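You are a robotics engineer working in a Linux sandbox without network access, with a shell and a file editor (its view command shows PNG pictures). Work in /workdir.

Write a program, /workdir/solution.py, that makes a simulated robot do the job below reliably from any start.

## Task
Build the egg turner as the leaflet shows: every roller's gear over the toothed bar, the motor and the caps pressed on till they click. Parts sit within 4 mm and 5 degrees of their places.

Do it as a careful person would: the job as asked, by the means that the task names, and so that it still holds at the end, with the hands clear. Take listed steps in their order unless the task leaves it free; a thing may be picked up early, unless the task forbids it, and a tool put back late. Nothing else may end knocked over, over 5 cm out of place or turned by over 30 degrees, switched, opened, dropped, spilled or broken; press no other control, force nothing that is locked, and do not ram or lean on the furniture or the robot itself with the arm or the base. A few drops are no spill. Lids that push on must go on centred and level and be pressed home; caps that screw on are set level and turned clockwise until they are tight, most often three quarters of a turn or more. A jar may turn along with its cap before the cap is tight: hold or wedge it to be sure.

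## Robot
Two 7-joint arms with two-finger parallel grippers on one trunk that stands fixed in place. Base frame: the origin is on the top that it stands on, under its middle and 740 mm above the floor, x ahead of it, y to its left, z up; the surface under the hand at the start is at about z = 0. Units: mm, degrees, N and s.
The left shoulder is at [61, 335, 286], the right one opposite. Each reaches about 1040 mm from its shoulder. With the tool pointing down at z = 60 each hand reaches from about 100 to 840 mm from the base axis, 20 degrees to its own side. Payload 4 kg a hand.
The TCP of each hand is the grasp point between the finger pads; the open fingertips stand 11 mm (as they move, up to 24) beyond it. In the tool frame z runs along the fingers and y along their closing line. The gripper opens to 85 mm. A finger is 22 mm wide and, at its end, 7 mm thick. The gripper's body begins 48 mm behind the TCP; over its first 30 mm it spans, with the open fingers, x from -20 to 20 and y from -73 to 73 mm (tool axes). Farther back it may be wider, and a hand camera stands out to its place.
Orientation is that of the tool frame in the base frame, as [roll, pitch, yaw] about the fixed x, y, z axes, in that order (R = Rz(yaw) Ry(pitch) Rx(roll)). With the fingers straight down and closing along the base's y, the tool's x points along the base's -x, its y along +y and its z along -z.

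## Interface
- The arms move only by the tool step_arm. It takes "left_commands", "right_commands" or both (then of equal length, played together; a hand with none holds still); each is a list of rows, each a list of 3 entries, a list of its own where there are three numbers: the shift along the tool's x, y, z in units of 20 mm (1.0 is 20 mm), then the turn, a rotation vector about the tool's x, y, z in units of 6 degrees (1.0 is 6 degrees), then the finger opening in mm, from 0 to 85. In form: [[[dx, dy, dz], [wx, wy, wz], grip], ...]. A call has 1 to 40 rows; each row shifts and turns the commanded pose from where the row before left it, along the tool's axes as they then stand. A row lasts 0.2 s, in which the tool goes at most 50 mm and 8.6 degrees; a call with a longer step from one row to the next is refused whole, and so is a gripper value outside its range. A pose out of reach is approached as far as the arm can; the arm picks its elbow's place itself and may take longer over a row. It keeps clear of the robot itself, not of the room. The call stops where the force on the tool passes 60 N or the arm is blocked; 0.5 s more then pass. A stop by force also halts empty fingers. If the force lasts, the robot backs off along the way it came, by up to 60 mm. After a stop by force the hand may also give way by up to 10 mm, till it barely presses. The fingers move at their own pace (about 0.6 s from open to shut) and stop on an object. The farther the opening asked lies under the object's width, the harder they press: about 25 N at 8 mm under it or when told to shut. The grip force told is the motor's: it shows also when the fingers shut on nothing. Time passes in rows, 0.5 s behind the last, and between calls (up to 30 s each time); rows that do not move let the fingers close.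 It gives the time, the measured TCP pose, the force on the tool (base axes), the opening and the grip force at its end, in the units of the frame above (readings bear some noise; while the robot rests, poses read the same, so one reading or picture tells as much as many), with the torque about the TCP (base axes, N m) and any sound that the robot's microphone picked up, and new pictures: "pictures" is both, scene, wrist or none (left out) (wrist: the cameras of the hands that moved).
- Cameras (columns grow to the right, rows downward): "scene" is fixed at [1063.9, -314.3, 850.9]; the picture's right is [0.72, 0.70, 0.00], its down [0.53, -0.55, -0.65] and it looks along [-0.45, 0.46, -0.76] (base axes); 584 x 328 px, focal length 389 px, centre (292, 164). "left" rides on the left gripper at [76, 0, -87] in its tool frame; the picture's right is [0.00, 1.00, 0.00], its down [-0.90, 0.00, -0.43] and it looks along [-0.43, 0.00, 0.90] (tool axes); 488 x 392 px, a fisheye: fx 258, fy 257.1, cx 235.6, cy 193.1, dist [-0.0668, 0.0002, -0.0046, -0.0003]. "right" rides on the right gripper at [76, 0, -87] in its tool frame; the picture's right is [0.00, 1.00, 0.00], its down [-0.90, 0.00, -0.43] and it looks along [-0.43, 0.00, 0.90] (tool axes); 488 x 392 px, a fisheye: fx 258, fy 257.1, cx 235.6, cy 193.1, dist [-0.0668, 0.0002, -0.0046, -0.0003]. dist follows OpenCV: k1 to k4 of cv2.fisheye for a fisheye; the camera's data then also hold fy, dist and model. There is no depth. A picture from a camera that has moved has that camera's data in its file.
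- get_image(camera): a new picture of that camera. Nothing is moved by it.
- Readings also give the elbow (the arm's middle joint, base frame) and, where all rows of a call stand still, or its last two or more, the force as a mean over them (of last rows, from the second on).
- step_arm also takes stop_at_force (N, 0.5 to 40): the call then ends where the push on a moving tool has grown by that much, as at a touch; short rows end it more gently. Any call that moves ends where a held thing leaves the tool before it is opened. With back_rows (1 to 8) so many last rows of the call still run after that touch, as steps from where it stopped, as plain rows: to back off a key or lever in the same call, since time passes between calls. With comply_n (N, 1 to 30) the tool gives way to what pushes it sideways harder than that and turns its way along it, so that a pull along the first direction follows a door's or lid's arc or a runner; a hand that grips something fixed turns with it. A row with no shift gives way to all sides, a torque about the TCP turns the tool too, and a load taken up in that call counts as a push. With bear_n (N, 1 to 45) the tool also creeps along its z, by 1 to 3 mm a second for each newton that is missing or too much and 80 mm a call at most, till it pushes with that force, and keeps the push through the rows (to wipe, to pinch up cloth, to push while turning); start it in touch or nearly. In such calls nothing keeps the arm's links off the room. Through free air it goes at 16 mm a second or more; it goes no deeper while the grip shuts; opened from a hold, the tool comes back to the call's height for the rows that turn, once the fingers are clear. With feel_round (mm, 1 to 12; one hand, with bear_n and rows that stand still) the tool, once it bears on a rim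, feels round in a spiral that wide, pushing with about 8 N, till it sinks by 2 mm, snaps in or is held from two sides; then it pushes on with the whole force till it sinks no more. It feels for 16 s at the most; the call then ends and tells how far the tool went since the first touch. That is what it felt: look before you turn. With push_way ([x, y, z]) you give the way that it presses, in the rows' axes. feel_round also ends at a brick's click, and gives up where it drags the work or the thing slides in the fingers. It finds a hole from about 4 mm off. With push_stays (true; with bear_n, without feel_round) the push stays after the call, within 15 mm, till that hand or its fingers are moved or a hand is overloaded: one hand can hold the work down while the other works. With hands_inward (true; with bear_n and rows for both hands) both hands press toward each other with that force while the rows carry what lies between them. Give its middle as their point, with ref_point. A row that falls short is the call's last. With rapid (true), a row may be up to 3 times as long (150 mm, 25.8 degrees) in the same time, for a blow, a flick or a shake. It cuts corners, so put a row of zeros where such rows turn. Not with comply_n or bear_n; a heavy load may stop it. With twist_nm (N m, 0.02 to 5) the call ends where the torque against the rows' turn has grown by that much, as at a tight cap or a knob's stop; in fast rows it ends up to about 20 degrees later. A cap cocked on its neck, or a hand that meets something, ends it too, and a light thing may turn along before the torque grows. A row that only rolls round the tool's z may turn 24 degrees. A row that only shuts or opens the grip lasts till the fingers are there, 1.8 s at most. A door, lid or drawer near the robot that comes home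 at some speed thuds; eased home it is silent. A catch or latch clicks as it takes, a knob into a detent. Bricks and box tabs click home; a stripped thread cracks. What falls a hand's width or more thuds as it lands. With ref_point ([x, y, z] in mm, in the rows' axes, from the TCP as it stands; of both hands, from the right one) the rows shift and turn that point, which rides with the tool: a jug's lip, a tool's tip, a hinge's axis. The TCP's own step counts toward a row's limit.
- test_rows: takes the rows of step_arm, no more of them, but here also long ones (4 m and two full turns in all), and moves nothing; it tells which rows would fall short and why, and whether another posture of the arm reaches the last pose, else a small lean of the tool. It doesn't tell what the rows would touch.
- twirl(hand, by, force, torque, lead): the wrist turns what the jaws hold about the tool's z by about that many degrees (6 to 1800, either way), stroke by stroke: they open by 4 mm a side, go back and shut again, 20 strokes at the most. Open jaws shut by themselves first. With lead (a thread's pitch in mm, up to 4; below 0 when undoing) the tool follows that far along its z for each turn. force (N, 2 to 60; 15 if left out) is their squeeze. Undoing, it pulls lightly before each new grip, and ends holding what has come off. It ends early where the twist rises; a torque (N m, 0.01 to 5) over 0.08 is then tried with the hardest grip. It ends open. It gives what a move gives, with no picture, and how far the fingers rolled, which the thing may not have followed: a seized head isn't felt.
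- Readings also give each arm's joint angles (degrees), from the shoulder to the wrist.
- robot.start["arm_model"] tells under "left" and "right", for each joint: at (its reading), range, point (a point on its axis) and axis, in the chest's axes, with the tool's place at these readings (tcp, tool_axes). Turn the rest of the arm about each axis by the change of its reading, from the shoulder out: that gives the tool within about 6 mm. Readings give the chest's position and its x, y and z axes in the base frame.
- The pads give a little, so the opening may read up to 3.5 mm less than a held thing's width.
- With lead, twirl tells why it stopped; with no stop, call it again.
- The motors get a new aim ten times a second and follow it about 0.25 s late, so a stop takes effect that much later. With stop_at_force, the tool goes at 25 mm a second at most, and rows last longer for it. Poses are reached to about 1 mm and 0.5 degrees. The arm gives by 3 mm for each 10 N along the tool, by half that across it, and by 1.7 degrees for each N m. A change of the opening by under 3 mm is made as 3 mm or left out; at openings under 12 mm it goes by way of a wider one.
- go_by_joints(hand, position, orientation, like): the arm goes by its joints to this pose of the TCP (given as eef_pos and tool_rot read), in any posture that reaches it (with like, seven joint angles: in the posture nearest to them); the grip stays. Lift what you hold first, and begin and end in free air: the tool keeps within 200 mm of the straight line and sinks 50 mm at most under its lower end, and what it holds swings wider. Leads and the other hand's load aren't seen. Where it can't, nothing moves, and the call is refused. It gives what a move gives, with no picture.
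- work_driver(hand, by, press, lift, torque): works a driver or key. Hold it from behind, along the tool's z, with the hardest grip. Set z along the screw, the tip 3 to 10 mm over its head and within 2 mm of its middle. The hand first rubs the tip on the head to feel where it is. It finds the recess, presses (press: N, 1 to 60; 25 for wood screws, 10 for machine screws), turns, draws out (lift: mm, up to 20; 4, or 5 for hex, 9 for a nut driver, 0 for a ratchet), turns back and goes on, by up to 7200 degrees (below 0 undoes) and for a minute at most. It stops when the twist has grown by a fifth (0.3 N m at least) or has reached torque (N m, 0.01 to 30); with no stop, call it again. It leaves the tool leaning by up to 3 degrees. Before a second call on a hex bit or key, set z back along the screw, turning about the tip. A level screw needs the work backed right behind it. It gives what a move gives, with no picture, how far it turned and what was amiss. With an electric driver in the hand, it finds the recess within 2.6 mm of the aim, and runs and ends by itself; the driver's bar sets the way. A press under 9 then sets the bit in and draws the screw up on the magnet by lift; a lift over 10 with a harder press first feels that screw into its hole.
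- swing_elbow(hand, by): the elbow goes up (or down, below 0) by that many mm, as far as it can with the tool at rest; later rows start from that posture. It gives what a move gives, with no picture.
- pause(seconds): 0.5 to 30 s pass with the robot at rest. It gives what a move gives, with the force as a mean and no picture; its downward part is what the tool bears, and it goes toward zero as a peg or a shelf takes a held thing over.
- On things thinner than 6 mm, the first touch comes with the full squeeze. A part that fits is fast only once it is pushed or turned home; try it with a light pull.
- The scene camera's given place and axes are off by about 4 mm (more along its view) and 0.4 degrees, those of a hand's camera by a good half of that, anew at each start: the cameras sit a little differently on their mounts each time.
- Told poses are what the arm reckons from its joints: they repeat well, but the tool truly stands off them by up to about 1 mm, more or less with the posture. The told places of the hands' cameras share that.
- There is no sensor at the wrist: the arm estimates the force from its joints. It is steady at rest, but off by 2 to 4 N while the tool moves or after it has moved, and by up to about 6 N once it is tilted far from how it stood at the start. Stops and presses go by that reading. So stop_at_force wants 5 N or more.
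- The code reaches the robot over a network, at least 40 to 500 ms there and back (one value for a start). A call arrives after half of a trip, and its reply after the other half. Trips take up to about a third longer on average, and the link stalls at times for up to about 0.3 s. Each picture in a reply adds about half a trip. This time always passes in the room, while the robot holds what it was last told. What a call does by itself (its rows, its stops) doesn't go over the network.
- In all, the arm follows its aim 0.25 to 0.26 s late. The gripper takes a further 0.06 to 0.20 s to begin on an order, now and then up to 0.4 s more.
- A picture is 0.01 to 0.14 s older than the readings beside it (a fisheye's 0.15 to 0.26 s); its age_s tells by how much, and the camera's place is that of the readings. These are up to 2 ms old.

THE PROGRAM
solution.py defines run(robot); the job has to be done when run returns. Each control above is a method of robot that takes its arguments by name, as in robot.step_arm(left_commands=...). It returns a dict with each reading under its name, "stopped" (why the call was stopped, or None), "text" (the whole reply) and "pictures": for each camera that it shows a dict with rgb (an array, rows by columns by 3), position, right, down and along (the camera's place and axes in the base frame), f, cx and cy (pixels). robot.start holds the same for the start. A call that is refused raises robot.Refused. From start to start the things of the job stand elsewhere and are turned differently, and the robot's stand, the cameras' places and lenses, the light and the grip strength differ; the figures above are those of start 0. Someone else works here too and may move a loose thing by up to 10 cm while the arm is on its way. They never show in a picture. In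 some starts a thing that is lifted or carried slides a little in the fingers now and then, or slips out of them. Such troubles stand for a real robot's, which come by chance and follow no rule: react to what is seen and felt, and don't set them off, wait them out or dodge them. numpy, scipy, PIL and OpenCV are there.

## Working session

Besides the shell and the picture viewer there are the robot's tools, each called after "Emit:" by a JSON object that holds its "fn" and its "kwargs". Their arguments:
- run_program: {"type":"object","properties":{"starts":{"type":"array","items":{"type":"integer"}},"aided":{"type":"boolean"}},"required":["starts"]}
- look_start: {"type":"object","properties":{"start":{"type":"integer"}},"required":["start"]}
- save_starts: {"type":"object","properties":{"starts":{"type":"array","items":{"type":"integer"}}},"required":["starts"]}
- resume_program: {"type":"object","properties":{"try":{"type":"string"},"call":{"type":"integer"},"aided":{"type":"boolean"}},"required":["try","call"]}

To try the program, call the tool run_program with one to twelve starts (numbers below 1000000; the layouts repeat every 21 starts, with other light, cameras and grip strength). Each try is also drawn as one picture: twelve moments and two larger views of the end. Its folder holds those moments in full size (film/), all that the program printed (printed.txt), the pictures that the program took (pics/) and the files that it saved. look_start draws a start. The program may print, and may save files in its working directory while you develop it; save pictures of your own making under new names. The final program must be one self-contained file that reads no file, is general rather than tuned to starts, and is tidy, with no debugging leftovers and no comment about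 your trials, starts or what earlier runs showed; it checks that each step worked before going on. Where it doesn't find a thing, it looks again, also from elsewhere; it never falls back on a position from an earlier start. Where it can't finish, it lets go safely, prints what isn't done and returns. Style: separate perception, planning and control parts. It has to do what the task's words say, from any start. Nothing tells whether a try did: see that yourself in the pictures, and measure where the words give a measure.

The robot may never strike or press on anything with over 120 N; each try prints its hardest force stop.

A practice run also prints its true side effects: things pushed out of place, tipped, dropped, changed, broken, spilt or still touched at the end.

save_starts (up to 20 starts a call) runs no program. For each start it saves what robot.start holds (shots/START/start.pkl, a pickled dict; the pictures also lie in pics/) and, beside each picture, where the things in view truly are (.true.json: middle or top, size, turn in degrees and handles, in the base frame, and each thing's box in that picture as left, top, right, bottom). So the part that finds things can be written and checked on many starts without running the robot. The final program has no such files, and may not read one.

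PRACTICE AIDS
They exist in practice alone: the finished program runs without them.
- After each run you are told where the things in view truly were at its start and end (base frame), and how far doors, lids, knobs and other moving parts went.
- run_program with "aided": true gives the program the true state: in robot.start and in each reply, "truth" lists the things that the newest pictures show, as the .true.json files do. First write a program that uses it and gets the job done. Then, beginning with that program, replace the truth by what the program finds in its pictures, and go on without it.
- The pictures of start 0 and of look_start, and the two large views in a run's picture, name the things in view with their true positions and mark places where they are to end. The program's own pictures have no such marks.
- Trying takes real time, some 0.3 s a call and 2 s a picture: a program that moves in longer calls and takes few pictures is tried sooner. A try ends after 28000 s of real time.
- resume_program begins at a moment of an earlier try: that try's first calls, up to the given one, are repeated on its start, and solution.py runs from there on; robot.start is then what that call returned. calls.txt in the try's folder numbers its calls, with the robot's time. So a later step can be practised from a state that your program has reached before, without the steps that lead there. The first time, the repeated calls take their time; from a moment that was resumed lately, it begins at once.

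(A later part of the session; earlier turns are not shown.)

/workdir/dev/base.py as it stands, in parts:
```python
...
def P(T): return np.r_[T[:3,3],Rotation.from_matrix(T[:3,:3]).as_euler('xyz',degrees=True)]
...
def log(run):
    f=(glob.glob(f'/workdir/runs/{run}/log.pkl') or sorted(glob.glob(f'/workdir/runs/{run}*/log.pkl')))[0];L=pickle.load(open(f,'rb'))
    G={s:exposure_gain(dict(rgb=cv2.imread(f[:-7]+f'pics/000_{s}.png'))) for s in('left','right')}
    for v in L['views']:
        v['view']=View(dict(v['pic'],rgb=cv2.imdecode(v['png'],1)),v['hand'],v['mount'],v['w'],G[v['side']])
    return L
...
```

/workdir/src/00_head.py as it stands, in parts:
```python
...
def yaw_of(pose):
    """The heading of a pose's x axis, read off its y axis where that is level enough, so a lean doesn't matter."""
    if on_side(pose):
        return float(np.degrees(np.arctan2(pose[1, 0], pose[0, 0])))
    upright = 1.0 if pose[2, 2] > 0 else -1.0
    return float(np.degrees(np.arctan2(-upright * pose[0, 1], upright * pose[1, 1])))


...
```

Emit:
{"fn": "run_program", "kwargs": {"starts": [400,401,402,403,404,405,406,407,408,409,410,411], "aided": true}}

```text
start 400: the program ran to its end; ended at 978 s after 312 calls; force stops 0; side effects: none; picture: runs/025_start400/film.png
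truly, at the start (base frame, mm): toothed bar middle [581.0, 380.0, 41.0], turned 180.0 degrees; egg roller middle [710.0, -135.0, 26.0], turned 180.0 degrees; egg roller middle [658.0, -135.0, 26.0], turned 180.0 degrees; egg roller middle [606.0, -135.0, 26.0], turned 180.0 degrees; egg roller middle [554.0, -135.0, 26.0], turned 180.0 degrees; egg roller middle [502.0, -135.0, 26.0], turned 180.0 degrees; egg roller middle [450.0, -135.0, 26.0], turned 180.0 degrees; keeper strip middle [580.0, 430.0, 23.0], turned 180.0 degrees; lane divider middle [580.0, 532.0, 24.0], turned 180.0 degrees; keeper strip middle [580.0, 482.0, 23.0], turned 180.0 degrees; lane divider middle [580.0, 578.0, 24.0], turned 180.0 degrees; drive arm middle [690.0, 300.0, 22.0], turned 90.0 degrees; push cap middle [680.0, 162.0, 17.0], turned 51.0 degrees; push cap middle [739.0, 201.0, 17.0], turned -2.0 degrees; push cap middle [750.0, 105.0, 8.0], turned -166.0 degrees; push cap middle [649.0, -18.0, 17.0], turned -27.0 degrees
truly, at the end (base frame, mm): toothed bar middle [463.0, 177.0, 35.0], turned 90.0 degrees; egg roller middle [532.0, 60.0, 33.0], turned 90.0 degrees; egg roller middle [532.0, 97.0, 33.0], turned 90.0 degrees; egg roller middle [531.0, 133.0, 33.0], turned 90.0 degrees; egg roller middle [532.0, 240.0, 33.0], turned 90.0 degrees; egg roller middle [532.0, 204.0, 33.0], turned 90.0 degrees; egg roller middle [532.0, 169.0, 33.0], turned 90.0 degrees; keeper strip middle [449.0, 149.0, 47.0], turned 90.0 degrees; lane divider middle [511.0, 150.0, 61.0], turned 90.0 degrees; keeper strip middle [612.0, 150.0, 47.0], turned 90.0 degrees; lane divider middle [560.0, 150.0, 61.0], turned 90.0 degrees; drive arm middle [498.0, 306.0, 48.0], turned 89.0 degrees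; push cap middle [613.0, 267.0, 59.0], turned 65.0 degrees; push cap middle [449.0, 267.0, 59.0], turned 15.0 degrees; push cap middle [449.0, 33.0, 59.0], turned -165.0 degrees; push cap middle [613.0, 33.0, 59.0], turned 20.0 degrees
v136 t937] pick left lane divider cost 0.0 [580. 578.  24.]
  held 0.87/1.00/69  [-0.3  0.1 -0.1 -0.   0.1  0. ]
  down lane divider [ 0.3 -0.7  0.5] [ 0.3 -1.6  2.9] False
  gap 0.6 0.99/1.00/69
  check lane divider 0.84/0.82/403 [-0.3 -0.4  0.1] [-1.1 -0.4  0.8]
  review drive arm 0.60/0.87/183 [0.6 0.1 1.6] [0.6 0.1 1.9]
  review lane divider 0.87/0.62/510 [ 0.5 -0.2 -0.6] [ 0.4 -0.3  0.8]
  review lane divider 0.98/1.00/392 [-0.  -0.6 -0.5] [-0.1 -0.6 -1.4]
The egg turner is built.
cpu 157

start 401: the program ran to its end; ended at 814 s after 314 calls; force stops 0; side effects: none; picture: runs/025_start401/film.png
truly, at the start (base frame, mm): toothed bar middle [580.0, 380.0, 41.0], turned -180.0 degrees; egg roller middle [711.0, -135.0, 26.0], turned -180.0 degrees; egg roller middle [659.0, -135.0, 26.0], turned -180.0 degrees; egg roller middle [607.0, -135.0, 26.0], turned -180.0 degrees; egg roller middle [555.0, -135.0, 26.0], turned -180.0 degrees; egg roller middle [503.0, -135.0, 26.0], turned -180.0 degrees; egg roller middle [451.0, -135.0, 26.0], turned -180.0 degrees; keeper strip middle [580.0, 430.0, 23.0], turned -180.0 degrees; lane divider middle [580.0, 532.0, 24.0], turned -180.0 degrees; keeper strip middle [580.0, 482.0, 23.0], turned -180.0 degrees; lane divider middle [580.0, 578.0, 24.0], turned -180.0 degrees; drive arm middle [690.0, 300.0, 22.0], turned 90.0 degrees; push cap middle [749.0, 201.0, 8.0], turned -49.0 degrees; push cap middle [736.0, 70.0, 17.0], turned 76.0 degrees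; push cap middle [716.0, 156.0, 17.0], turned 92.0 degrees; push cap middle [767.0, 3.0, 8.0], turned -91.0 degrees
truly, at the end (base frame, mm): toothed bar middle [462.0, 176.0, 35.0], turned 90.0 degrees; egg roller middle [532.0, 60.0, 33.0], turned 90.0 degrees; egg roller middle [532.0, 97.0, 33.0], turned 90.0 degrees; egg roller middle [532.0, 132.0, 33.0], turned 90.0 degrees; egg roller middle [531.0, 241.0, 33.0], turned 90.0 degrees; egg roller middle [531.0, 205.0, 33.0], turned 90.0 degrees; egg roller middle [532.0, 169.0, 33.0], turned 90.0 degrees; keeper strip middle [449.0, 150.0, 47.0], turned 90.0 degrees; lane divider middle [511.0, 150.0, 61.0], turned 90.0 degrees; keeper strip middle [612.0, 150.0, 47.0], turned 90.0 degrees; lane divider middle [560.0, 150.0, 61.0], turned 90.0 degrees; drive arm middle [497.0, 305.0, 48.0], turned 90.0 degrees; push cap middle [449.0, 33.0, 59.0], turned -49.0 degrees; push cap middle [613.0, 267.0, 59.0], turned 91.0 degrees; push cap middle [449.0, 267.0, 59.0], turned 107.0 degrees; push cap middle [613.0, 33.0, 59.0], turned -124.0 degrees
78] pick left lane divider cost 0.0 [580. 578.  24.]
  held 0.99/1.00/107  [-0.4 -0.  -0.1  0.   0.1 -0. ]
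  down lane divider [-0.3 -0.3  0.5] [ 0.8 -0.4  3.6] False
  gap 1.2 1.00/1.00/107
  check lane divider 0.98/0.81/346 [-0.2 -0.   0.1] [-0.8 -0.   0.8]
  review drive arm 0.82/0.97/182 [ 1.  -0.8  0.6] [ 1.  -0.7  1.1]
  review lane divider 0.95/0.81/503 [ 0.1 -0.6 -0.2] [-0.4 -0.6  0.7]
  review lane divider 1.00/1.00/380 [ 0.1 -0.  -0.3] [-0.3 -0.  -0.3]
The egg turner is built.
cpu 86

start 402: the program ran to its end; ended at 1112 s after 359 calls; force stops 0; side effects: none; picture: runs/025_start402/film.png
truly, at the start (base frame, mm): toothed bar middle [630.0, 330.0, 41.0], turned -180.0 degrees; egg roller middle [761.0, -185.0, 26.0], turned -180.0 degrees; egg roller middle [709.0, -185.0, 26.0], turned -180.0 degrees; egg roller middle [657.0, -185.0, 26.0], turned -180.0 degrees; egg roller middle [605.0, -185.0, 26.0], turned -180.0 degrees; egg roller middle [553.0, -185.0, 26.0], turned -180.0 degrees; egg roller middle [501.0, -185.0, 26.0], turned -180.0 degrees; keeper strip middle [630.0, 380.0, 23.0], turned -180.0 degrees; lane divider middle [630.0, 482.0, 24.0], turned -180.0 degrees; keeper strip middle [630.0, 432.0, 23.0], turned -180.0 degrees; lane divider middle [630.0, 528.0, 24.0], turned -180.0 degrees; drive arm middle [740.0, 250.0, 22.0], turned 90.0 degrees; push cap middle [765.0, -63.0, 17.0], turned -17.0 degrees; push cap middle [780.0, 156.0, 17.0], turned 160.0 degrees; push cap middle [723.0, -20.0, 17.0], turned -63.0 degrees; push cap middle [759.0, 292.0, 17.0], turned -75.0 degrees
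truly, at the end (base frame, mm): toothed bar middle [515.0, 125.0, 35.0], turned 90.0 degrees; egg roller middle [586.0, 11.0, 33.0], turned 90.0 degrees; egg roller middle [586.0, 47.0, 33.0], turned 90.0 degrees; egg roller middle [585.0, 82.0, 33.0], turned 90.0 degrees; egg roller middle [584.0, 118.0, 33.0], turned 90.0 degrees; egg roller middle [584.0, 154.0, 33.0], turned 91.0 degrees; egg roller middle [583.0, 191.0, 33.0], turned 91.0 degrees; keeper strip middle [502.0, 100.0, 47.0], turned 90.0 degrees; lane divider middle [564.0, 100.0, 61.0], turned 91.0 degrees; keeper strip middle [666.0, 101.0, 47.0], turned 90.0 degrees; lane divider middle [613.0, 100.0, 61.0], turned 91.0 degrees; drive arm middle [549.0, 254.0, 48.0], turned 91.0 degrees; push cap middle [667.0, -16.0, 59.0], turned -30.0 degrees; push cap middle [501.0, 216.0, 59.0], turned 174.0 degrees; push cap middle [665.0, 218.0, 59.0], turned -32.0 degrees; push cap middle [503.0, -18.0, 59.0], turned -61.0 degrees
069] pick left lane divider cost 0.0 [631. 528.  24.]
  held 1.00/1.00/71  [-0.1 -0.1 -0.1  0.   0.1 -0.1]
  down lane divider [-0.2 -0.3  0.5] [-2.2 -2.7  1.1] False
  gap 1.0 1.00/1.00/71
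  check lane divider 0.98/0.81/351 [-0.3 -0.4 -0.3] [-0.4 -0.4  0.3]
  review drive arm 0.95/0.96/191 [ 1.  -0.7  0.1] [ 1.  -0.6  0.9]
  review lane divider 0.90/0.75/541 [ 0.6 -0.2 -0.2] [ 0.6 -0.2  0.4]
  review lane divider 0.99/0.86/394 [-0.2 -0.8 -0.2] [-0.3 -0.8 -0.1]
The egg turner is built.
cpu 119

start 403: the program ran to its end; ended at 761 s after 300 calls; force stops 0; side effects: none; picture: runs/025_start403/film.png
truly, at the start (base frame, mm): toothed bar middle [581.0, 380.0, 41.0], turned 180.0 degrees; egg roller middle [710.0, -135.0, 26.0], turned 180.0 degrees; egg roller middle [658.0, -135.0, 26.0], turned 180.0 degrees; egg roller middle [606.0, -135.0, 26.0], turned 180.0 degrees; egg roller middle [554.0, -135.0, 26.0], turned 180.0 degrees; egg roller middle [502.0, -135.0, 26.0], turned 180.0 degrees; egg roller middle [450.0, -135.0, 26.0], turned 180.0 degrees; keeper strip middle [580.0, 430.0, 23.0], turned 180.0 degrees; lane divider middle [580.0, 532.0, 24.0], turned 180.0 degrees; keeper strip middle [580.0, 482.0, 23.0], turned 180.0 degrees; lane divider middle [580.0, 578.0, 24.0], turned 180.0 degrees; drive arm middle [690.0, 300.0, 22.0], turned 90.0 degrees; push cap middle [666.0, 14.0, 17.0], turned -134.0 degrees; push cap middle [580.0, -10.0, 17.0], turned -108.0 degrees; push cap middle [718.0, 89.0, 17.0], turned 20.0 degrees; push cap middle [726.0, 159.0, 17.0], turned -168.0 degrees
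truly, at the end (base frame, mm): toothed bar middle [463.0, 177.0, 35.0], turned 90.0 degrees; egg roller middle [532.0, 61.0, 33.0], turned 90.0 degrees; egg roller middle [533.0, 97.0, 33.0], turned 90.0 degrees; egg roller middle [533.0, 133.0, 33.0], turned 90.0 degrees; egg roller middle [533.0, 205.0, 33.0], turned 90.0 degrees; egg roller middle [533.0, 169.0, 33.0], turned 90.0 degrees; egg roller middle [532.0, 241.0, 33.0], turned 90.0 degrees; keeper strip middle [449.0, 151.0, 47.0], turned 90.0 degrees; lane divider middle [512.0, 150.0, 61.0], turned 90.0 degrees; keeper strip middle [614.0, 151.0, 47.0], turned 90.0 degrees; lane divider middle [562.0, 151.0, 61.0], turned 90.0 degrees; drive arm middle [497.0, 306.0, 48.0], turned 90.0 degrees; push cap middle [613.0, 268.0, 59.0], turned -103.0 degrees; push cap middle [449.0, 34.0, 59.0], turned -63.0 degrees; push cap middle [613.0, 34.0, 59.0], turned 34.0 degrees; push cap middle [449.0, 268.0, 59.0], turned -152.0 degrees
125 t725] pick left lane divider cost 0.0 [580. 578.  24.]
  held 0.98/1.00/119  [-0.2 -0.  -0.1  0.   0.1 -0. ]
  down lane divider [ 0.3 -0.1  0.4] [-1.1  0.1  1.4] False
  gap 1.0 1.00/1.00/119
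  check lane divider 0.98/0.81/354 [ 0.4 -0.2 -1.1] [ 0.3 -0.2  0.3]
  review drive arm 0.89/1.00/186 [ 0.3 -0.5  1.5] [ 0.3 -0.6  1.6]
  review lane divider 0.98/0.85/513 [ 0.8 -2.   0.3] [ 0.  -2.   1.4]
  review lane divider 0.98/0.96/399 [0.3 0.2 0.1] [0.3 0.2 0.3]
The egg turner is built.
cpu 65

start 404: the program ran to its end; ended at 743 s after 291 calls; force stops 0; side effects: none; picture: runs/025_start404/film.png
truly, at the start (base frame, mm): toothed bar middle [581.0, 330.0, 41.0], turned 180.0 degrees; egg roller middle [710.0, -185.0, 26.0], turned 180.0 degrees; egg roller middle [658.0, -185.0, 26.0], turned 180.0 degrees; egg roller middle [606.0, -185.0, 26.0], turned 180.0 degrees; egg roller middle [554.0, -185.0, 26.0], turned 180.0 degrees; egg roller middle [502.0, -185.0, 26.0], turned 180.0 degrees; egg roller middle [450.0, -185.0, 26.0], turned 180.0 degrees; keeper strip middle [580.0, 380.0, 23.0], turned 180.0 degrees; lane divider middle [580.0, 482.0, 24.0], turned 180.0 degrees; keeper strip middle [580.0, 432.0, 23.0], turned 180.0 degrees; lane divider middle [580.0, 528.0, 24.0], turned 180.0 degrees; drive arm middle [690.0, 250.0, 22.0], turned 90.0 degrees; push cap middle [749.0, -309.0, 8.0], turned 149.0 degrees; push cap middle [719.0, 18.0, 17.0], turned -53.0 degrees; push cap middle [659.0, -58.0, 17.0], turned 169.0 degrees; push cap middle [723.0, -26.0, 17.0], turned -96.0 degrees
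truly, at the end (base frame, mm): toothed bar middle [463.0, 126.0, 35.0], turned 90.0 degrees; egg roller middle [532.0, 11.0, 33.0], turned 90.0 degrees; egg roller middle [531.0, 47.0, 33.0], turned 90.0 degrees; egg roller middle [532.0, 82.0, 33.0], turned 90.0 degrees; egg roller middle [532.0, 118.0, 33.0], turned 90.0 degrees; egg roller middle [531.0, 191.0, 33.0], turned 90.0 degrees; egg roller middle [531.0, 155.0, 33.0], turned 90.0 degrees; keeper strip middle [449.0, 100.0, 47.0], turned 90.0 degrees; lane divider middle [511.0, 101.0, 61.0], turned 90.0 degrees; keeper strip middle [613.0, 100.0, 47.0], turned 90.0 degrees; lane divider middle [561.0, 100.0, 61.0], turned 90.0 degrees; drive arm middle [497.0, 255.0, 48.0], turned 90.0 degrees; push cap middle [613.0, -17.0, 59.0], turned 178.0 degrees; push cap middle [449.0, -17.0, 59.0], turned -23.0 degrees; push cap middle [613.0, 217.0, 59.0], turned -160.0 degrees; push cap middle [449.0, 217.0, 59.0], turned -66.0 degrees
c275 v120 t707] pick left lane divider cost 0.0 [581. 528.  25.]
  held 1.00/1.00/61  [-0.7 -0.1 -0.2  0.   0.2 -0. ]
  down lane divider [0.1 0.5 1.1] [ 2.7 -0.1  4. ] True
  gap 1.9 1.00/1.00/61
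  check lane divider 0.98/1.00/351 [-0.   0.5  0.6] [-0.   0.5  0.3]
  review drive arm 0.96/1.00/201 [0.2 0.5 0. ] [0.2 0.6 0.4]
  review lane divider 0.88/0.72/529 [-0.7  0.1 -0.1] [-0.3  0.1  0.1]
  review lane divider 0.99/0.87/383 [ 0.1  0.5 -0.1] [ 0.5  0.5 -0.6]
The egg turner is built.
cpu 72

start 405: the program ran to its end; ended at 774 s after 329 calls; force stops 0; side effects: none; picture: runs/025_start405/film.png
truly, at the start (base frame, mm): toothed bar middle [581.0, 380.0, 41.0], turned 180.0 degrees; egg roller middle [710.0, -135.0, 26.0], turned 180.0 degrees; egg roller middle [658.0, -135.0, 26.0], turned 180.0 degrees; egg roller middle [606.0, -135.0, 26.0], turned 180.0 degrees; egg roller middle [554.0, -135.0, 26.0], turned 180.0 degrees; egg roller middle [502.0, -135.0, 26.0], turned 180.0 degrees; egg roller middle [450.0, -135.0, 26.0], turned 180.0 degrees; keeper strip middle [580.0, 430.0, 23.0], turned 180.0 degrees; lane divider middle [580.0, 532.0, 24.0], turned 180.0 degrees; keeper strip middle [580.0, 482.0, 23.0], turned 180.0 degrees; lane divider middle [580.0, 578.0, 24.0], turned 180.0 degrees; drive arm middle [690.0, 300.0, 22.0], turned 90.0 degrees; push cap middle [682.0, 48.0, 17.0], turned 35.0 degrees; push cap middle [619.0, -22.0, 17.0], turned -114.0 degrees; push cap middle [719.0, 50.0, 17.0], turned 53.0 degrees; push cap middle [739.0, 86.0, 17.0], turned 126.0 degrees
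truly, at the end (base frame, mm): toothed bar middle [463.0, 175.0, 35.0], turned 90.0 degrees; egg roller middle [532.0, 59.0, 33.0], turned 90.0 degrees; egg roller middle [532.0, 96.0, 33.0], turned 90.0 degrees; egg roller middle [532.0, 132.0, 33.0], turned 90.0 degrees; egg roller middle [530.0, 240.0, 33.0], turned 90.0 degrees; egg roller middle [531.0, 203.0, 33.0], turned 90.0 degrees; egg roller middle [532.0, 168.0, 33.0], turned 90.0 degrees; keeper strip middle [449.0, 149.0, 47.0], turned 90.0 degrees; lane divider middle [511.0, 149.0, 61.0], turned 90.0 degrees; keeper strip middle [612.0, 149.0, 47.0], turned 90.0 degrees; lane divider middle [560.0, 149.0, 61.0], turned 90.0 degrees; drive arm middle [497.0, 305.0, 48.0], turned 90.0 degrees; push cap middle [449.0, 266.0, 59.0], turned 66.0 degrees; push cap middle [613.0, 266.0, 59.0], turned -68.0 degrees; push cap middle [613.0, 32.0, 59.0], turned 80.0 degrees; push cap middle [449.0, 32.0, 59.0], turned 144.0 degrees
4 t739] pick left lane divider cost 0.0 [580. 577.  25.]
  held 1.00/1.00/69  [-0.1  0.1 -0.1 -0.   0.1  0. ]
  down lane divider [ 0.1 -0.6  0.4] [-1.7  0.2  3. ] False
  gap 0.5 0.99/1.00/113
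  check lane divider 0.90/0.82/402 [-0.7 -0.6 -1.3] [-0.8 -0.6  0.4]
  review drive arm 0.93/0.99/166 [ 0.4 -0.3  0.7] [0.4 0.  1.7]
  review lane divider 0.99/1.00/378 [ 0.7 -1.3 -0.1] [ 0.3 -1.3  1. ]
  review lane divider 0.98/0.89/521 [-0.7 -2.3 -0.5] [-0.4 -2.3  1.1]
The egg turner is built.
cpu 69

start 406: the program ran to its end; ended at 785 s after 337 calls; force stops 0; side effects: none; picture: runs/025_start406/film.png
truly, at the start (base frame, mm): toothed bar middle [580.0, 380.0, 41.0], turned -180.0 degrees; egg roller middle [711.0, -135.0, 26.0], turned -180.0 degrees; egg roller middle [659.0, -135.0, 26.0], turned -180.0 degrees; egg roller middle [607.0, -135.0, 26.0], turned -180.0 degrees; egg roller middle [555.0, -135.0, 26.0], turned -180.0 degrees; egg roller middle [503.0, -135.0, 26.0], turned -180.0 degrees; egg roller middle [451.0, -135.0, 26.0], turned -180.0 degrees; keeper strip middle [580.0, 430.0, 23.0], turned -180.0 degrees; lane divider middle [580.0, 532.0, 24.0], turned -180.0 degrees; keeper strip middle [580.0, 482.0, 23.0], turned -180.0 degrees; lane divider middle [580.0, 578.0, 24.0], turned -180.0 degrees; drive arm middle [690.0, 300.0, 22.0], turned 90.0 degrees; push cap middle [716.0, 171.0, 17.0], turned -7.0 degrees; push cap middle [733.0, 65.0, 17.0], turned -107.0 degrees; push cap middle [651.0, 9.0, 17.0], turned 14.0 degrees; push cap middle [600.0, -4.0, 17.0], turned -35.0 degrees
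truly, at the end (base frame, mm): toothed bar middle [462.0, 171.0, 35.0], turned 90.0 degrees; egg roller middle [531.0, 53.0, 33.0], turned 90.0 degrees; egg roller middle [531.0, 89.0, 33.0], turned 90.0 degrees; egg roller middle [531.0, 125.0, 33.0], turned 90.0 degrees; egg roller middle [530.0, 233.0, 33.0], turned 90.0 degrees; egg roller middle [530.0, 197.0, 33.0], turned 90.0 degrees; egg roller middle [531.0, 161.0, 33.0], turned 90.0 degrees; keeper strip middle [448.0, 144.0, 47.0], turned 90.0 degrees; lane divider middle [510.0, 144.0, 61.0], turned 90.0 degrees; keeper strip middle [611.0, 144.0, 47.0], turned 90.0 degrees; lane divider middle [561.0, 143.0, 61.0], turned 90.0 degrees; drive arm middle [496.0, 299.0, 48.0], turned 89.0 degrees; push cap middle [448.0, 260.0, 59.0], turned 10.0 degrees; push cap middle [612.0, 26.0, 59.0], turned -93.0 degrees; push cap middle [612.0, 260.0, 59.0], turned 44.0 degrees; push cap middle [448.0, 26.0, 59.0], turned 37.0 degrees
138 t750] pick left lane divider cost 0.0 [580. 579.  25.]
  held 0.96/1.00/113  [ 0.1  0.  -0.  -0.   0.1 -0. ]
  down lane divider [0.9 0.2 0.5] [-0.1  1.4  2.6] False
  gap 0.9 1.00/1.00/113
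  check lane divider 0.98/0.96/349 [ 0.6 -0.  -0.3] [ 0.2 -0.1  0.5]
  review drive arm 0.89/0.97/165 [-0.   0.1  1.2] [-0.   0.3  0.8]
  review lane divider 0.97/1.00/382 [0.1 0.8 1.1] [-0.1  0.8 -0.1]
  review lane divider 0.97/0.78/518 [ 0.3 -0.9  0.8] [ 0.5 -0.9  0.6]
The egg turner is built.
cpu 69

start 407: the program ran to its end; ended at 835 s after 357 calls; force stops 0; side effects: none; picture: runs/025_start407/film.png
truly, at the start (base frame, mm): toothed bar middle [581.0, 380.0, 41.0], turned 180.0 degrees; egg roller middle [710.0, -135.0, 26.0], turned 180.0 degrees; egg roller middle [658.0, -135.0, 26.0], turned 180.0 degrees; egg roller middle [606.0, -135.0, 26.0], turned 180.0 degrees; egg roller middle [554.0, -135.0, 26.0], turned 180.0 degrees; egg roller middle [502.0, -135.0, 26.0], turned 180.0 degrees; egg roller middle [450.0, -135.0, 26.0], turned 180.0 degrees; keeper strip middle [580.0, 430.0, 23.0], turned 180.0 degrees; lane divider middle [580.0, 532.0, 24.0], turned 180.0 degrees; keeper strip middle [580.0, 482.0, 23.0], turned 180.0 degrees; lane divider middle [580.0, 578.0, 24.0], turned 180.0 degrees; drive arm middle [690.0, 300.0, 22.0], turned 90.0 degrees; push cap middle [717.0, 123.0, 17.0], turned 42.0 degrees; push cap middle [722.0, 349.0, 17.0], turned -42.0 degrees; push cap middle [748.0, 257.0, 8.0], turned -79.0 degrees; push cap middle [698.0, 174.0, 17.0], turned -9.0 degrees
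truly, at the end (base frame, mm): toothed bar middle [463.0, 176.0, 35.0], turned 90.0 degrees; egg roller middle [532.0, 60.0, 33.0], turned 90.0 degrees; egg roller middle [532.0, 96.0, 33.0], turned 90.0 degrees; egg roller middle [531.0, 131.0, 33.0], turned 90.0 degrees; egg roller middle [532.0, 239.0, 33.0], turned 90.0 degrees; egg roller middle [532.0, 204.0, 33.0], turned 90.0 degrees; egg roller middle [532.0, 168.0, 33.0], turned 90.0 degrees; keeper strip middle [449.0, 149.0, 47.0], turned 90.0 degrees; lane divider middle [511.0, 149.0, 61.0], turned 90.0 degrees; keeper strip middle [613.0, 149.0, 47.0], turned 90.0 degrees; lane divider middle [561.0, 150.0, 61.0], turned 90.0 degrees; drive arm middle [497.0, 305.0, 48.0], turned 90.0 degrees; push cap middle [449.0, 33.0, 59.0], turned 58.0 degrees; push cap middle [613.0, 267.0, 59.0], turned -41.0 degrees; push cap middle [613.0, 33.0, 59.0], turned -71.0 degrees; push cap middle [449.0, 267.0, 59.0], turned 9.0 degrees
44 t802] pick left lane divider cost 0.0 [560. 147.  64.]
  held 0.98/1.00/63  [ 0.5 -0.  -0.1  0.  -0.1 -0. ]
  down lane divider [0.3 0.  0.2] [-0.5 -1.  -0.6] False
  gap 0.2 1.00/1.00/64
  check lane divider 0.87/0.82/406 [ 0.2  0.3 -0.4] [-0.2  0.3  0.2]
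  review drive arm 0.80/0.97/179 [ 0.2 -1.   0.5] [ 0.2 -1.   1. ]
  review lane divider 0.99/0.97/515 [ 0.7 -0.2 -0.3] [ 0.1 -0.2  0.3]
  review lane divider 0.99/1.00/395 [ 0.4  0.3 -0.4] [ 0.5  0.3 -0.8]
The egg turner is built.
cpu 73

start 408: the program ran to its end; ended at 771 s after 306 calls; force stops 0; side effects: none; picture: runs/025_start408/film.png
truly, at the start (base frame, mm): toothed bar middle [581.0, 380.0, 41.0], turned 180.0 degrees; egg roller middle [710.0, -135.0, 26.0], turned 180.0 degrees; egg roller middle [658.0, -135.0, 26.0], turned 180.0 degrees; egg roller middle [606.0, -135.0, 26.0], turned 180.0 degrees; egg roller middle [554.0, -135.0, 26.0], turned 180.0 degrees; egg roller middle [502.0, -135.0, 26.0], turned 180.0 degrees; egg roller middle [450.0, -135.0, 26.0], turned 180.0 degrees; keeper strip middle [580.0, 430.0, 23.0], turned 180.0 degrees; lane divider middle [580.0, 532.0, 24.0], turned 180.0 degrees; keeper strip middle [580.0, 482.0, 23.0], turned 180.0 degrees; lane divider middle [580.0, 578.0, 24.0], turned 180.0 degrees; drive arm middle [690.0, 300.0, 22.0], turned 90.0 degrees; push cap middle [717.0, 130.0, 17.0], turned 88.0 degrees; push cap middle [520.0, -24.0, 17.0], turned -176.0 degrees; push cap middle [713.0, 6.0, 17.0], turned -120.0 degrees; push cap middle [715.0, 68.0, 17.0], turned -7.0 degrees
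truly, at the end (base frame, mm): toothed bar middle [463.0, 176.0, 35.0], turned 90.0 degrees; egg roller middle [532.0, 60.0, 33.0], turned 90.0 degrees; egg roller middle [533.0, 96.0, 33.0], turned 90.0 degrees; egg roller middle [533.0, 132.0, 33.0], turned 90.0 degrees; egg roller middle [530.0, 240.0, 33.0], turned 90.0 degrees; egg roller middle [533.0, 204.0, 33.0], turned 90.0 degrees; egg roller middle [532.0, 168.0, 33.0], turned 90.0 degrees; keeper strip middle [449.0, 149.0, 47.0], turned 90.0 degrees; lane divider middle [512.0, 149.0, 61.0], turned 90.0 degrees; keeper strip middle [614.0, 150.0, 47.0], turned 90.0 degrees; lane divider middle [562.0, 149.0, 61.0], turned 90.0 degrees; drive arm middle [498.0, 305.0, 48.0], turned 90.0 degrees; push cap middle [450.0, 267.0, 59.0], turned 117.0 degrees; push cap middle [614.0, 267.0, 59.0], turned -113.0 degrees; push cap middle [450.0, 33.0, 59.0], turned -90.0 degrees; push cap middle [614.0, 33.0, 59.0], turned 11.0 degrees
35] pick left lane divider cost 0.0 [581. 577.  25.]
  held 0.98/1.00/107  [-0.3 -0.  -0.1  0.   0.1 -0. ]
  down lane divider [ 0.9 -0.6  0.8] [ 0.8 -0.6  2.6] False
  gap 1.6 1.00/1.00/107
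  check lane divider 0.97/0.86/350 [ 0.6 -0.5 -0. ] [ 0.2 -0.5  0.9]
  review drive arm 0.88/0.95/184 [ 0.7 -0.1  0.5] [ 0.7 -0.   1. ]
  review lane divider 0.79/0.66/512 [ 0.7 -0.4 -0.3] [ 0.5 -0.4  0.4]
  review lane divider 0.99/1.00/392 [ 1.  -0.5 -0.8] [ 0.9 -0.5 -0.8]
The egg turner is built.
cpu 77

start 409: the program ran to its end; ended at 802 s after 326 calls; force stops 0; side effects: none; picture: runs/025_start409/film.png
truly, at the start (base frame, mm): toothed bar middle [581.0, 380.0, 41.0], turned 180.0 degrees; egg roller middle [710.0, -135.0, 26.0], turned 180.0 degrees; egg roller middle [658.0, -135.0, 26.0], turned 180.0 degrees; egg roller middle [606.0, -135.0, 26.0], turned 180.0 degrees; egg roller middle [554.0, -135.0, 26.0], turned 180.0 degrees; egg roller middle [502.0, -135.0, 26.0], turned 180.0 degrees; egg roller middle [450.0, -135.0, 26.0], turned 180.0 degrees; keeper strip middle [580.0, 430.0, 23.0], turned 180.0 degrees; lane divider middle [580.0, 532.0, 24.0], turned 180.0 degrees; keeper strip middle [580.0, 482.0, 23.0], turned 180.0 degrees; lane divider middle [580.0, 578.0, 24.0], turned 180.0 degrees; drive arm middle [690.0, 300.0, 22.0], turned 90.0 degrees; push cap middle [751.0, 182.0, 8.0], turned -90.0 degrees; push cap middle [739.0, -10.0, 17.0], turned -24.0 degrees; push cap middle [635.0, -22.0, 17.0], turned 121.0 degrees; push cap middle [709.0, 235.0, 17.0], turned 72.0 degrees
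truly, at the end (base frame, mm): toothed bar middle [462.0, 178.0, 35.0], turned 89.0 degrees; egg roller middle [530.0, 59.0, 33.0], turned 89.0 degrees; egg roller middle [531.0, 96.0, 33.0], turned 89.0 degrees; egg roller middle [531.0, 132.0, 33.0], turned 89.0 degrees; egg roller middle [532.0, 240.0, 33.0], turned 89.0 degrees; egg roller middle [531.0, 204.0, 33.0], turned 89.0 degrees; egg roller middle [532.0, 167.0, 33.0], turned 89.0 degrees; keeper strip middle [449.0, 149.0, 47.0], turned 90.0 degrees; lane divider middle [511.0, 149.0, 61.0], turned 89.0 degrees; keeper strip middle [612.0, 148.0, 47.0], turned 89.0 degrees; lane divider middle [561.0, 148.0, 61.0], turned 89.0 degrees; drive arm middle [498.0, 306.0, 48.0], turned 88.0 degrees; push cap middle [611.0, 31.0, 59.0], turned -171.0 degrees; push cap middle [447.0, 33.0, 59.0], turned 7.0 degrees; push cap middle [614.0, 265.0, 59.0], turned -179.0 degrees; push cap middle [450.0, 267.0, 59.0], turned 86.0 degrees
67] pick left lane divider cost 0.0 [580. 578.  23.]
  held 0.97/1.00/101  [-0.2 -0.  -0.1  0.   0.1 -0. ]
  down lane divider [ 0.7 -0.5  0.2] [ 0.2  1.1 -0.8] False
  gap 0.7 1.00/1.00/101
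  check lane divider 0.98/0.96/349 [ 0.5 -0.5  0. ] [ 0.4 -0.5  0.5]
  review drive arm 0.88/0.95/183 [ 0.2 -0.2  0.5] [ 0.2 -0.3  0.8]
  review lane divider 0.96/0.76/514 [ 0.5 -0.5  0.2] [ 0.5 -0.5  0.4]
  review lane divider 0.99/1.00/393 [ 0.6 -0.2 -0. ] [ 0.6 -0.2 -0.3]
The egg turner is built.
cpu 71

start 410: the program ran to its end; ended at 782 s after 284 calls; force stops 0; side effects: none; picture: runs/025_start410/film.png
truly, at the start (base frame, mm): toothed bar middle [581.0, 380.0, 41.0], turned 180.0 degrees; egg roller middle [710.0, -135.0, 26.0], turned 180.0 degrees; egg roller middle [658.0, -135.0, 26.0], turned 180.0 degrees; egg roller middle [606.0, -135.0, 26.0], turned 180.0 degrees; egg roller middle [554.0, -135.0, 26.0], turned 180.0 degrees; egg roller middle [502.0, -135.0, 26.0], turned 180.0 degrees; egg roller middle [450.0, -135.0, 26.0], turned 180.0 degrees; keeper strip middle [580.0, 430.0, 23.0], turned 180.0 degrees; lane divider middle [580.0, 532.0, 24.0], turned 180.0 degrees; keeper strip middle [580.0, 482.0, 23.0], turned 180.0 degrees; lane divider middle [580.0, 578.0, 24.0], turned 180.0 degrees; drive arm middle [690.0, 300.0, 22.0], turned 90.0 degrees; push cap middle [658.0, -21.0, 17.0], turned -127.0 degrees; push cap middle [717.0, 158.0, 17.0], turned -126.0 degrees; push cap middle [712.0, 74.0, 17.0], turned 166.0 degrees; push cap middle [713.0, 334.0, 17.0], turned -65.0 degrees
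truly, at the end (base frame, mm): toothed bar middle [463.0, 176.0, 35.0], turned 90.0 degrees; egg roller middle [532.0, 60.0, 33.0], turned 90.0 degrees; egg roller middle [532.0, 97.0, 33.0], turned 90.0 degrees; egg roller middle [531.0, 133.0, 33.0], turned 90.0 degrees; egg roller middle [531.0, 240.0, 33.0], turned 90.0 degrees; egg roller middle [531.0, 204.0, 33.0], turned 90.0 degrees; egg roller middle [533.0, 169.0, 33.0], turned 90.0 degrees; keeper strip middle [449.0, 150.0, 47.0], turned 90.0 degrees; lane divider middle [511.0, 150.0, 61.0], turned 90.0 degrees; keeper strip middle [613.0, 150.0, 47.0], turned 90.0 degrees; lane divider middle [562.0, 150.0, 61.0], turned 90.0 degrees; drive arm middle [498.0, 305.0, 48.0], turned 90.0 degrees; push cap middle [613.0, 33.0, 59.0], turned -79.0 degrees; push cap middle [449.0, 267.0, 59.0], turned -112.0 degrees; push cap middle [449.0, 33.0, 59.0], turned -179.0 degrees; push cap middle [613.0, 267.0, 59.0], turned -125.0 degrees
268 v117 t742] pick left lane divider cost 0.0 [580. 578.  24.]
  held 1.00/1.00/69  [-0.4 -0.1 -0.1  0.   0.1  0. ]
  down lane divider [0.3 0.1 0.3] [-1.  -0.2 -0.3] False
  gap 0.2 1.00/1.00/72
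  check lane divider 0.98/1.00/351 [ 0.3  0.1 -0.1] [0.1 0.1 1.4]
  review drive arm 0.92/0.98/192 [ 1.  -1.1  0.2] [ 1.1 -0.9  1. ]
  review lane divider 0.99/0.97/529 [-0.3 -1.   0.3] [-0.8 -1.   0.4]
  review lane divider 0.99/0.86/394 [0.3 0.1 0.1] [ 0.8  0.1 -0.2]
The egg turner is built.
cpu 64

start 411: the program ran to its end; ended at 721 s after 290 calls; force stops 0; side effects: none; picture: runs/025_start411/film.png
truly, at the start (base frame, mm): toothed bar middle [581.0, 380.0, 41.0], turned 180.0 degrees; egg roller middle [710.0, -135.0, 26.0], turned 180.0 degrees; egg roller middle [658.0, -135.0, 26.0], turned 180.0 degrees; egg roller middle [606.0, -135.0, 26.0], turned 180.0 degrees; egg roller middle [554.0, -135.0, 26.0], turned 180.0 degrees; egg roller middle [502.0, -135.0, 26.0], turned 180.0 degrees; egg roller middle [450.0, -135.0, 26.0], turned 180.0 degrees; keeper strip middle [580.0, 430.0, 23.0], turned 180.0 degrees; lane divider middle [580.0, 532.0, 24.0], turned 180.0 degrees; keeper strip middle [580.0, 482.0, 23.0], turned 180.0 degrees; lane divider middle [580.0, 578.0, 24.0], turned 180.0 degrees; drive arm middle [690.0, 300.0, 22.0], turned 90.0 degrees; push cap middle [646.0, -20.0, 17.0], turned 83.0 degrees; push cap middle [714.0, 165.0, 17.0], turned 179.0 degrees; push cap middle [706.0, 230.0, 17.0], turned 175.0 degrees; push cap middle [730.0, 20.0, 17.0], turned 11.0 degrees
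truly, at the end (base frame, mm): toothed bar middle [463.0, 175.0, 35.0], turned 90.0 degrees; egg roller middle [531.0, 60.0, 33.0], turned 90.0 degrees; egg roller middle [532.0, 96.0, 33.0], turned 90.0 degrees; egg roller middle [531.0, 132.0, 33.0], turned 90.0 degrees; egg roller middle [531.0, 240.0, 33.0], turned 90.0 degrees; egg roller middle [532.0, 203.0, 33.0], turned 90.0 degrees; egg roller middle [532.0, 168.0, 33.0], turned 90.0 degrees; keeper strip middle [450.0, 150.0, 47.0], turned 90.0 degrees; lane divider middle [511.0, 149.0, 61.0], turned 90.0 degrees; keeper strip middle [613.0, 149.0, 47.0], turned 90.0 degrees; lane divider middle [561.0, 150.0, 61.0], turned 90.0 degrees; drive arm middle [497.0, 304.0, 48.0], turned 90.0 degrees; push cap middle [449.0, 267.0, 59.0], turned 126.0 degrees; push cap middle [613.0, 267.0, 59.0], turned -166.0 degrees; push cap middle [449.0, 33.0, 59.0], turned -170.0 degrees; push cap middle [613.0, 33.0, 59.0], turned 40.0 degrees

[c274 v118 t686] pick left lane divider cost 0.0 [580. 578.  24.]
  held 1.00/1.00/63  [-0.   0.  -0.  -0.   0.  -0.1]
  down lane divider [-0.2  0.2  0.1] [1.2 0.6 1.8] False
  gap 0.6 1.00/1.00/63
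  check lane divider 0.88/0.82/397 [-0.7  0.   0.1] [0.  0.  0.6]
  review drive arm 0.93/0.97/161 [ 0.5 -1.1  0.9] [ 0.5 -0.8  1.3]
  review lane divider 0.99/0.86/377 [0.2 0.1 1.6] [0.2 0.1 1.6]
  review lane divider 0.99/0.96/524 [-0.5 -1.5  1.5] [ 0.4 -1.5  1.6]
The egg turner is built.
cpu 67
```

```bash
cd /workdir; for s in 400 401 402 403 404 405 406 407 408 409 410 411; do echo == $s; grep -B1 "^Trouble" runs/025_start$s/printed.txt | grep -v "^--" | cut -c1-125 | paste - - | sed 's/Trouble://; s/stopped in row//; s/the commanded//' | cut -c1-190; done | head -80
```

```text
== 400
[c160 v81 t505] pick left cap cost 0.0 [649. -18.  16.]	 the cap has been moved.
[c161 v82 t509] recover 	 a cap isn't where it was.
[c213 v97 t642] survey 	 a cap isn't where it was.
== 401
== 402
  down roller [0.1 0.5 7.8] [-3.8 -0.3  2.1] True	 the roller didn't go down into its place.
  down roller [ 0.7  0.1 12.5] [-2.3  0.8 -0.7] True	 the roller didn't go down into its place.
  down roller [0.3 0.2 7.1] [-1.4 -0.4  2.3] True	 the roller didn't go down into its place.
  gap 19.7 0.95/0.76/98	 the roller didn't go down into its place.
  frame in doubt 0.42/0.43/257	 the frame isn't where it was.
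== 403
 the frame isn't in sight.	
== 404
== 405
  check keeper strip 0.98/0.83/353 [ 0.8 -0.9  1. ] [ 0.9 -0.9  3.1]	 a keeper strip doesn't sit in its place.
  check keeper strip 0.97/0.72/351 [1.  0.4 1.7] [1.1 0.4 3.1]	 a keeper strip doesn't sit in its place.
== 406
  check lane divider 0.97/0.96/352 [ 0.  -1.5  7.6] [ 0.5 -1.6  0.7]	 a lane divider doesn't sit in its place.
  check lane divider 0.84/0.78/405 [0.5 1.8 0.4] [0.3 1.7 7.8]	 a lane divider doesn't sit in its place.
  check lane divider 0.88/0.85/396 [ 0.2 -2.7  7.5] [ 0.5 -2.7  0.9]	 a lane divider doesn't sit in its place.
== 407
  check lane divider 0.89/0.94/406 [-0.  -1.   7.6] [ 0.1 -1.1  1.1]	 a lane divider doesn't sit in its place.
  check lane divider 0.90/0.84/400 [ 0.4  1.3 -0.1] [-0.3  1.2  7.2]	 a lane divider doesn't sit in its place.
  check lane divider 0.88/0.97/415 [ 0.1 -2.   6.7] [-0.3 -2.1  0.3]	 a lane divider doesn't sit in its place.
== 408
  down roller [1.2 0.5 8.5] [0.1 0.  0.4] True	 the roller didn't go down into its place.
  down roller [ 0.7 -0.1 14.9] [-0.7 -0.2  1.2] True	 the roller didn't go down into its place.
== 409
  down toothed bar [0.2 0.  7.9] [ 3.7  0.9 -0.3] True	 the toothed bar didn't go down into its place.
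== 410
== 411
  down drive arm [ 0.9 -0.1 12. ] [ 0.7 -0.5  0.6] True	 the drive arm didn't go down into its place.
```

```bash
cd /workdir; for s in 406 407; do echo == $s; sed -n '/pick left lane div/,$p' runs/025_start$s/printed.txt | grep -v "review\|recover\|^Trouble\|^ *$" | cut -c1-100; done; cd dev; cat > t.py <<'E'
from base import *
for n in ('025_start406','025_start407'):
  L=log(n);print(n)
  for i,v in enumerate(L['views']):
    s=v['state']
    if s['held']!='lane divider': continue
    b=P(v['hand']@s['hold'])
    ts=[t for t in v['truth'] or [] if 'lane' in t['name']]
    t=min(ts,key=lambda t:np.linalg.norm(np.array(t['centre'])-b[:3]))
    ks=[t['centre'][1] for t in v['truth'] if 'cap' in t['name']]
    print(i,v['who'][0],'yaw %.0f'%yaw_of(v['hand']),b[[0,1,2,4]].round(1),'true',t['centre'],'tilt',t['tilt'],t['foot_top_z'],'frame y %.1f'%s['frame'][1,3],'caps',ks)
E
python t.py | cut -c1-200
```

```text
== 406
[c255 v110 t628] pick left lane divider cost 0.0 [580. 533.  25.]
  held 0.98/1.00/112  [ 0.1 -0.  -0.   0.   0.1 -0. ]
  down lane divider [ 0.2 -0.4  4.8] [0.7 0.4 2.1] True
  gap 5.7 0.99/1.00/115
  check lane divider 0.97/0.96/352 [ 0.  -1.5  7.6] [ 0.5 -1.6  0.7]
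[c272 v117 t661] pick left lane divider cost 0.0 [511. 142.  65.]
  held 0.97/1.00/114  [-0.2 -0.  -0.   0.  -0.   0. ]
  down lane divider [ 0.5 -0.5  2.3] [-0.5  0.4  8.5] False
  gap 3.5 0.99/1.00/114
  check lane divider 0.84/0.78/405 [0.5 1.8 0.4] [0.3 1.7 7.8]
[c289 v124 t690] pick left lane divider cost 0.0 [511. 145.  65.]
  held 0.95/1.00/113  [ 0.2 -0.  -0.1  0.  -0.1  0. ]
  down lane divider [ 0.5 -0.5  4.5] [-0.6  2.8 10. ] False
  gap 5.2 1.00/1.00/114
  check lane divider 0.88/0.85/396 [ 0.2 -2.7  7.5] [ 0.5 -2.7  0.9]
[c306 v131 t720] pick left lane divider cost 0.0 [511. 140.  65.]
  held 0.96/1.00/114  [ 0.1 -0.  -0.1  0.  -0.1  0. ]
  down lane divider [0.5 0.3 0.2] [2.2 1.8 1.8] False
  gap 1.2 0.99/1.00/114
  check lane divider 0.97/0.84/356 [0.2 0.5 0.4] [0.6 0.5 0.6]
[c321 v138 t750] pick left lane divider cost 0.0 [580. 579.  25.]
  held 0.96/1.00/113  [ 0.1  0.  -0.  -0.   0.1 -0. ]
  down lane divider [0.9 0.2 0.5] [-0.1  1.4  2.6] False
  gap 0.9 1.00/1.00/113
  check lane divider 0.98/0.96/349 [ 0.6 -0.  -0.3] [ 0.2 -0.1  0.5]
The egg turner is built.
cpu 69
== 407
[c275 v116 t678] pick left lane divider cost 0.0 [580. 531.  24.]
  held 0.95/1.00/64  [-0.2  0.1 -0.1 -0.   0.1  0. ]
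  down lane divider [ 0.7 -0.2  1.1] [-0.6 -0.9  2.9] False
  gap 1.2 0.98/1.00/64
  check lane divider 0.99/0.97/353 [ 0.7 -0.7  1.4] [ 0.5 -0.7  0.8]
[c290 v123 t710] pick left lane divider cost 0.0 [580. 577.  24.]
  held 0.97/1.00/63  [-0.5  0.1 -0.1 -0.   0.1  0. ]
  down lane divider [ 0.7 -0.6  5.2] [-1.3 -0.5  0. ] True
  gap 5.7 0.98/1.00/63
  check lane divider 0.89/0.94/406 [-0.  -1.   7.6] [ 0.1 -1.1  1.1]
[c307 v130 t742] pick left lane divider cost 0.0 [561. 148.  65.]
  held 0.98/1.00/64  [ 0.3 -0.1 -0.1  0.  -0.1  0. ]
  down lane divider [ 0.2 -0.8  3.2] [-1.8 -0.6  5.9] False
  gap 4.2 1.00/1.00/63
  check lane divider 0.90/0.84/400 [ 0.4  1.3 -0.1] [-0.3  1.2  7.2]
[c324 v137 t772] pick left lane divider cost 0.0 [560. 151.  63.]
  held 1.00/1.00/63  [ 0.3 -0.  -0.1  0.  -0.1 -0. ]
  down lane divider [ 0.3 -0.5  3.7] [-2.3  1.3  6.6] False
  gap 4.3 1.00/1.00/63
  check lane divider 0.88/0.97/415 [ 0.1 -2.   6.7] [-0.3 -2.1  0.3]
[c341 v144 t802] pick left lane divider cost 0.0 [560. 147.  64.]
  held 0.98/1.00/63  [ 0.5 -0.  -0.1  0.  -0.1 -0. ]
  down lane divider [0.3 0.  0.2] [-0.5 -1.  -0.6] False
  gap 0.2 1.00/1.00/64
  check lane divider 0.87/0.82/406 [ 0.2  0.3 -0.4] [-0.2  0.3  0.2]
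The egg turner is built.
cpu 73
025_start406
111 line_up yaw -90 [511.1 142.9  94.   -0.1] true [510.0, 142.0, 93.0] tilt 0 [78.0, 108.0] frame y 143.6 caps [260.0, 26.0, 260.0, 26.0]
112 insert yaw -90 [511.3 142.4  65.8  -0.5] true [510.0, 142.0, 64.0] tilt 2 [46.0, 82.0] frame y 143.2 caps [260.0, 26.0, 260.0, 26.0]
118 line_up yaw -90 [510.8 143.4  93.5   0.1] true [510.0, 143.0, 93.0] tilt 1 [78.0, 108.0] frame y 143.6 caps [260.0, 26.0, 260.0, 26.0]
119 insert yaw -90 [511.4 144.7  63.8  -0.3] true [510.0, 145.0, 64.0] tilt 2 [46.0, 82.0] frame y 143.3 caps [260.0, 26.0, 260.0, 26.0]
125 line_up yaw -90 [511.6 143.6  93.5   0.2] true [511.0, 143.0, 92.0] tilt 1 [77.0, 107.0] frame y 143.5 caps [260.0, 26.0, 260.0, 26.0]
126 insert yaw -90 [511.5 140.6  65.8   0.4] true [511.0, 140.0, 64.0] tilt 2 [46.0, 82.0] frame y 143.3 caps [260.0, 26.0, 260.0, 26.0]
132 line_up yaw -90 [511.  143.7  93.6   0. ] true [510.0, 143.0, 92.0] tilt 1 [77.0, 107.0] frame y 143.5 caps [260.0, 26.0, 260.0, 26.0]
133 insert yaw -90 [511.6 144.   61.8  -0.3] true [510.0, 144.0, 61.0] tilt 0 [46.0, 75.0] frame y 143.6 caps [260.0, 26.0, 260.0, 26.0]
139 line_up yaw -90 [561.3 143.5  93.    0. ] true [561.0, 143.0, 91.0] tilt 0 [77.0, 106.0] frame y 143.4 caps [260.0, 26.0, 260.0, 26.0]
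140 insert yaw -90 [561.8 143.9  62.1   0.1] true [561.0, 143.0, 61.0] tilt 0 [46.0, 75.0] frame y 143.3 caps [260.0, 26.0, 260.0, 26.0]
025_start407
117 line_up yaw -90 [510.6 149.6  92.2  -0.1] true [511.0, 149.0, 91.0] tilt 0 [77.0, 106.0] frame y 149.6 caps [33.0, 267.0, 33.0, 267.0]
118 insert yaw -90 [510.6 149.4  61.4  -0. ] true [511.0, 149.0, 61.0] tilt 0 [46.0, 75.0] frame y 149.7 caps [33.0, 267.0, 33.0, 267.0]
124 line_up yaw -90 [559.9 149.2  92.2   0. ] true [561.0, 150.0, 92.0] tilt 0 [77.0, 106.0] frame y 149.4 caps [33.0, 267.0, 33.0, 267.0]
125 insert yaw -90 [560.8 148.7  65.2  -0.4] true [561.0, 148.0, 64.0] tilt 2 [46.0, 82.0] frame y 149.5 caps [33.0, 267.0, 33.0, 267.0]
131 line_up yaw -90 [560.6 148.9  92.4   0.2] true [561.0, 149.0, 92.0] tilt 0 [77.0, 107.0] frame y 149.5 caps [33.0, 267.0, 33.0, 267.0]
132 insert yaw -90 [560.7 150.8  63.6  -0.3] true [561.0, 151.0, 64.0] tilt 2 [46.0, 82.0] frame y 149.7 caps [33.0, 267.0, 33.0, 267.0]
138 line_up yaw -90 [560.  149.7  92.9  -0.1] true [561.0, 150.0, 94.0] tilt 0 [79.0, 109.0] frame y 149.4 caps [33.0, 267.0, 33.0, 267.0]
139 insert yaw -90 [560.6 147.1  63.7   0.4] true [561.0, 147.0, 64.0] tilt 2 [46.0, 82.0] frame y 149.7 caps [33.0, 267.0, 33.0, 267.0]
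145 line_up yaw -90 [560.2 148.9  91.9   0.1] true [561.0, 150.0, 92.0] tilt 0 [77.0, 107.0] frame y 149.5 caps [33.0, 267.0, 33.0, 267.0]
146 insert yaw -90 [560.4 149.4  60.3  -0. ] true [561.0, 150.0, 61.0] tilt 0 [46.0, 76.0] frame y 149.5 caps [33.0, 267.0, 33.0, 267.0]
```

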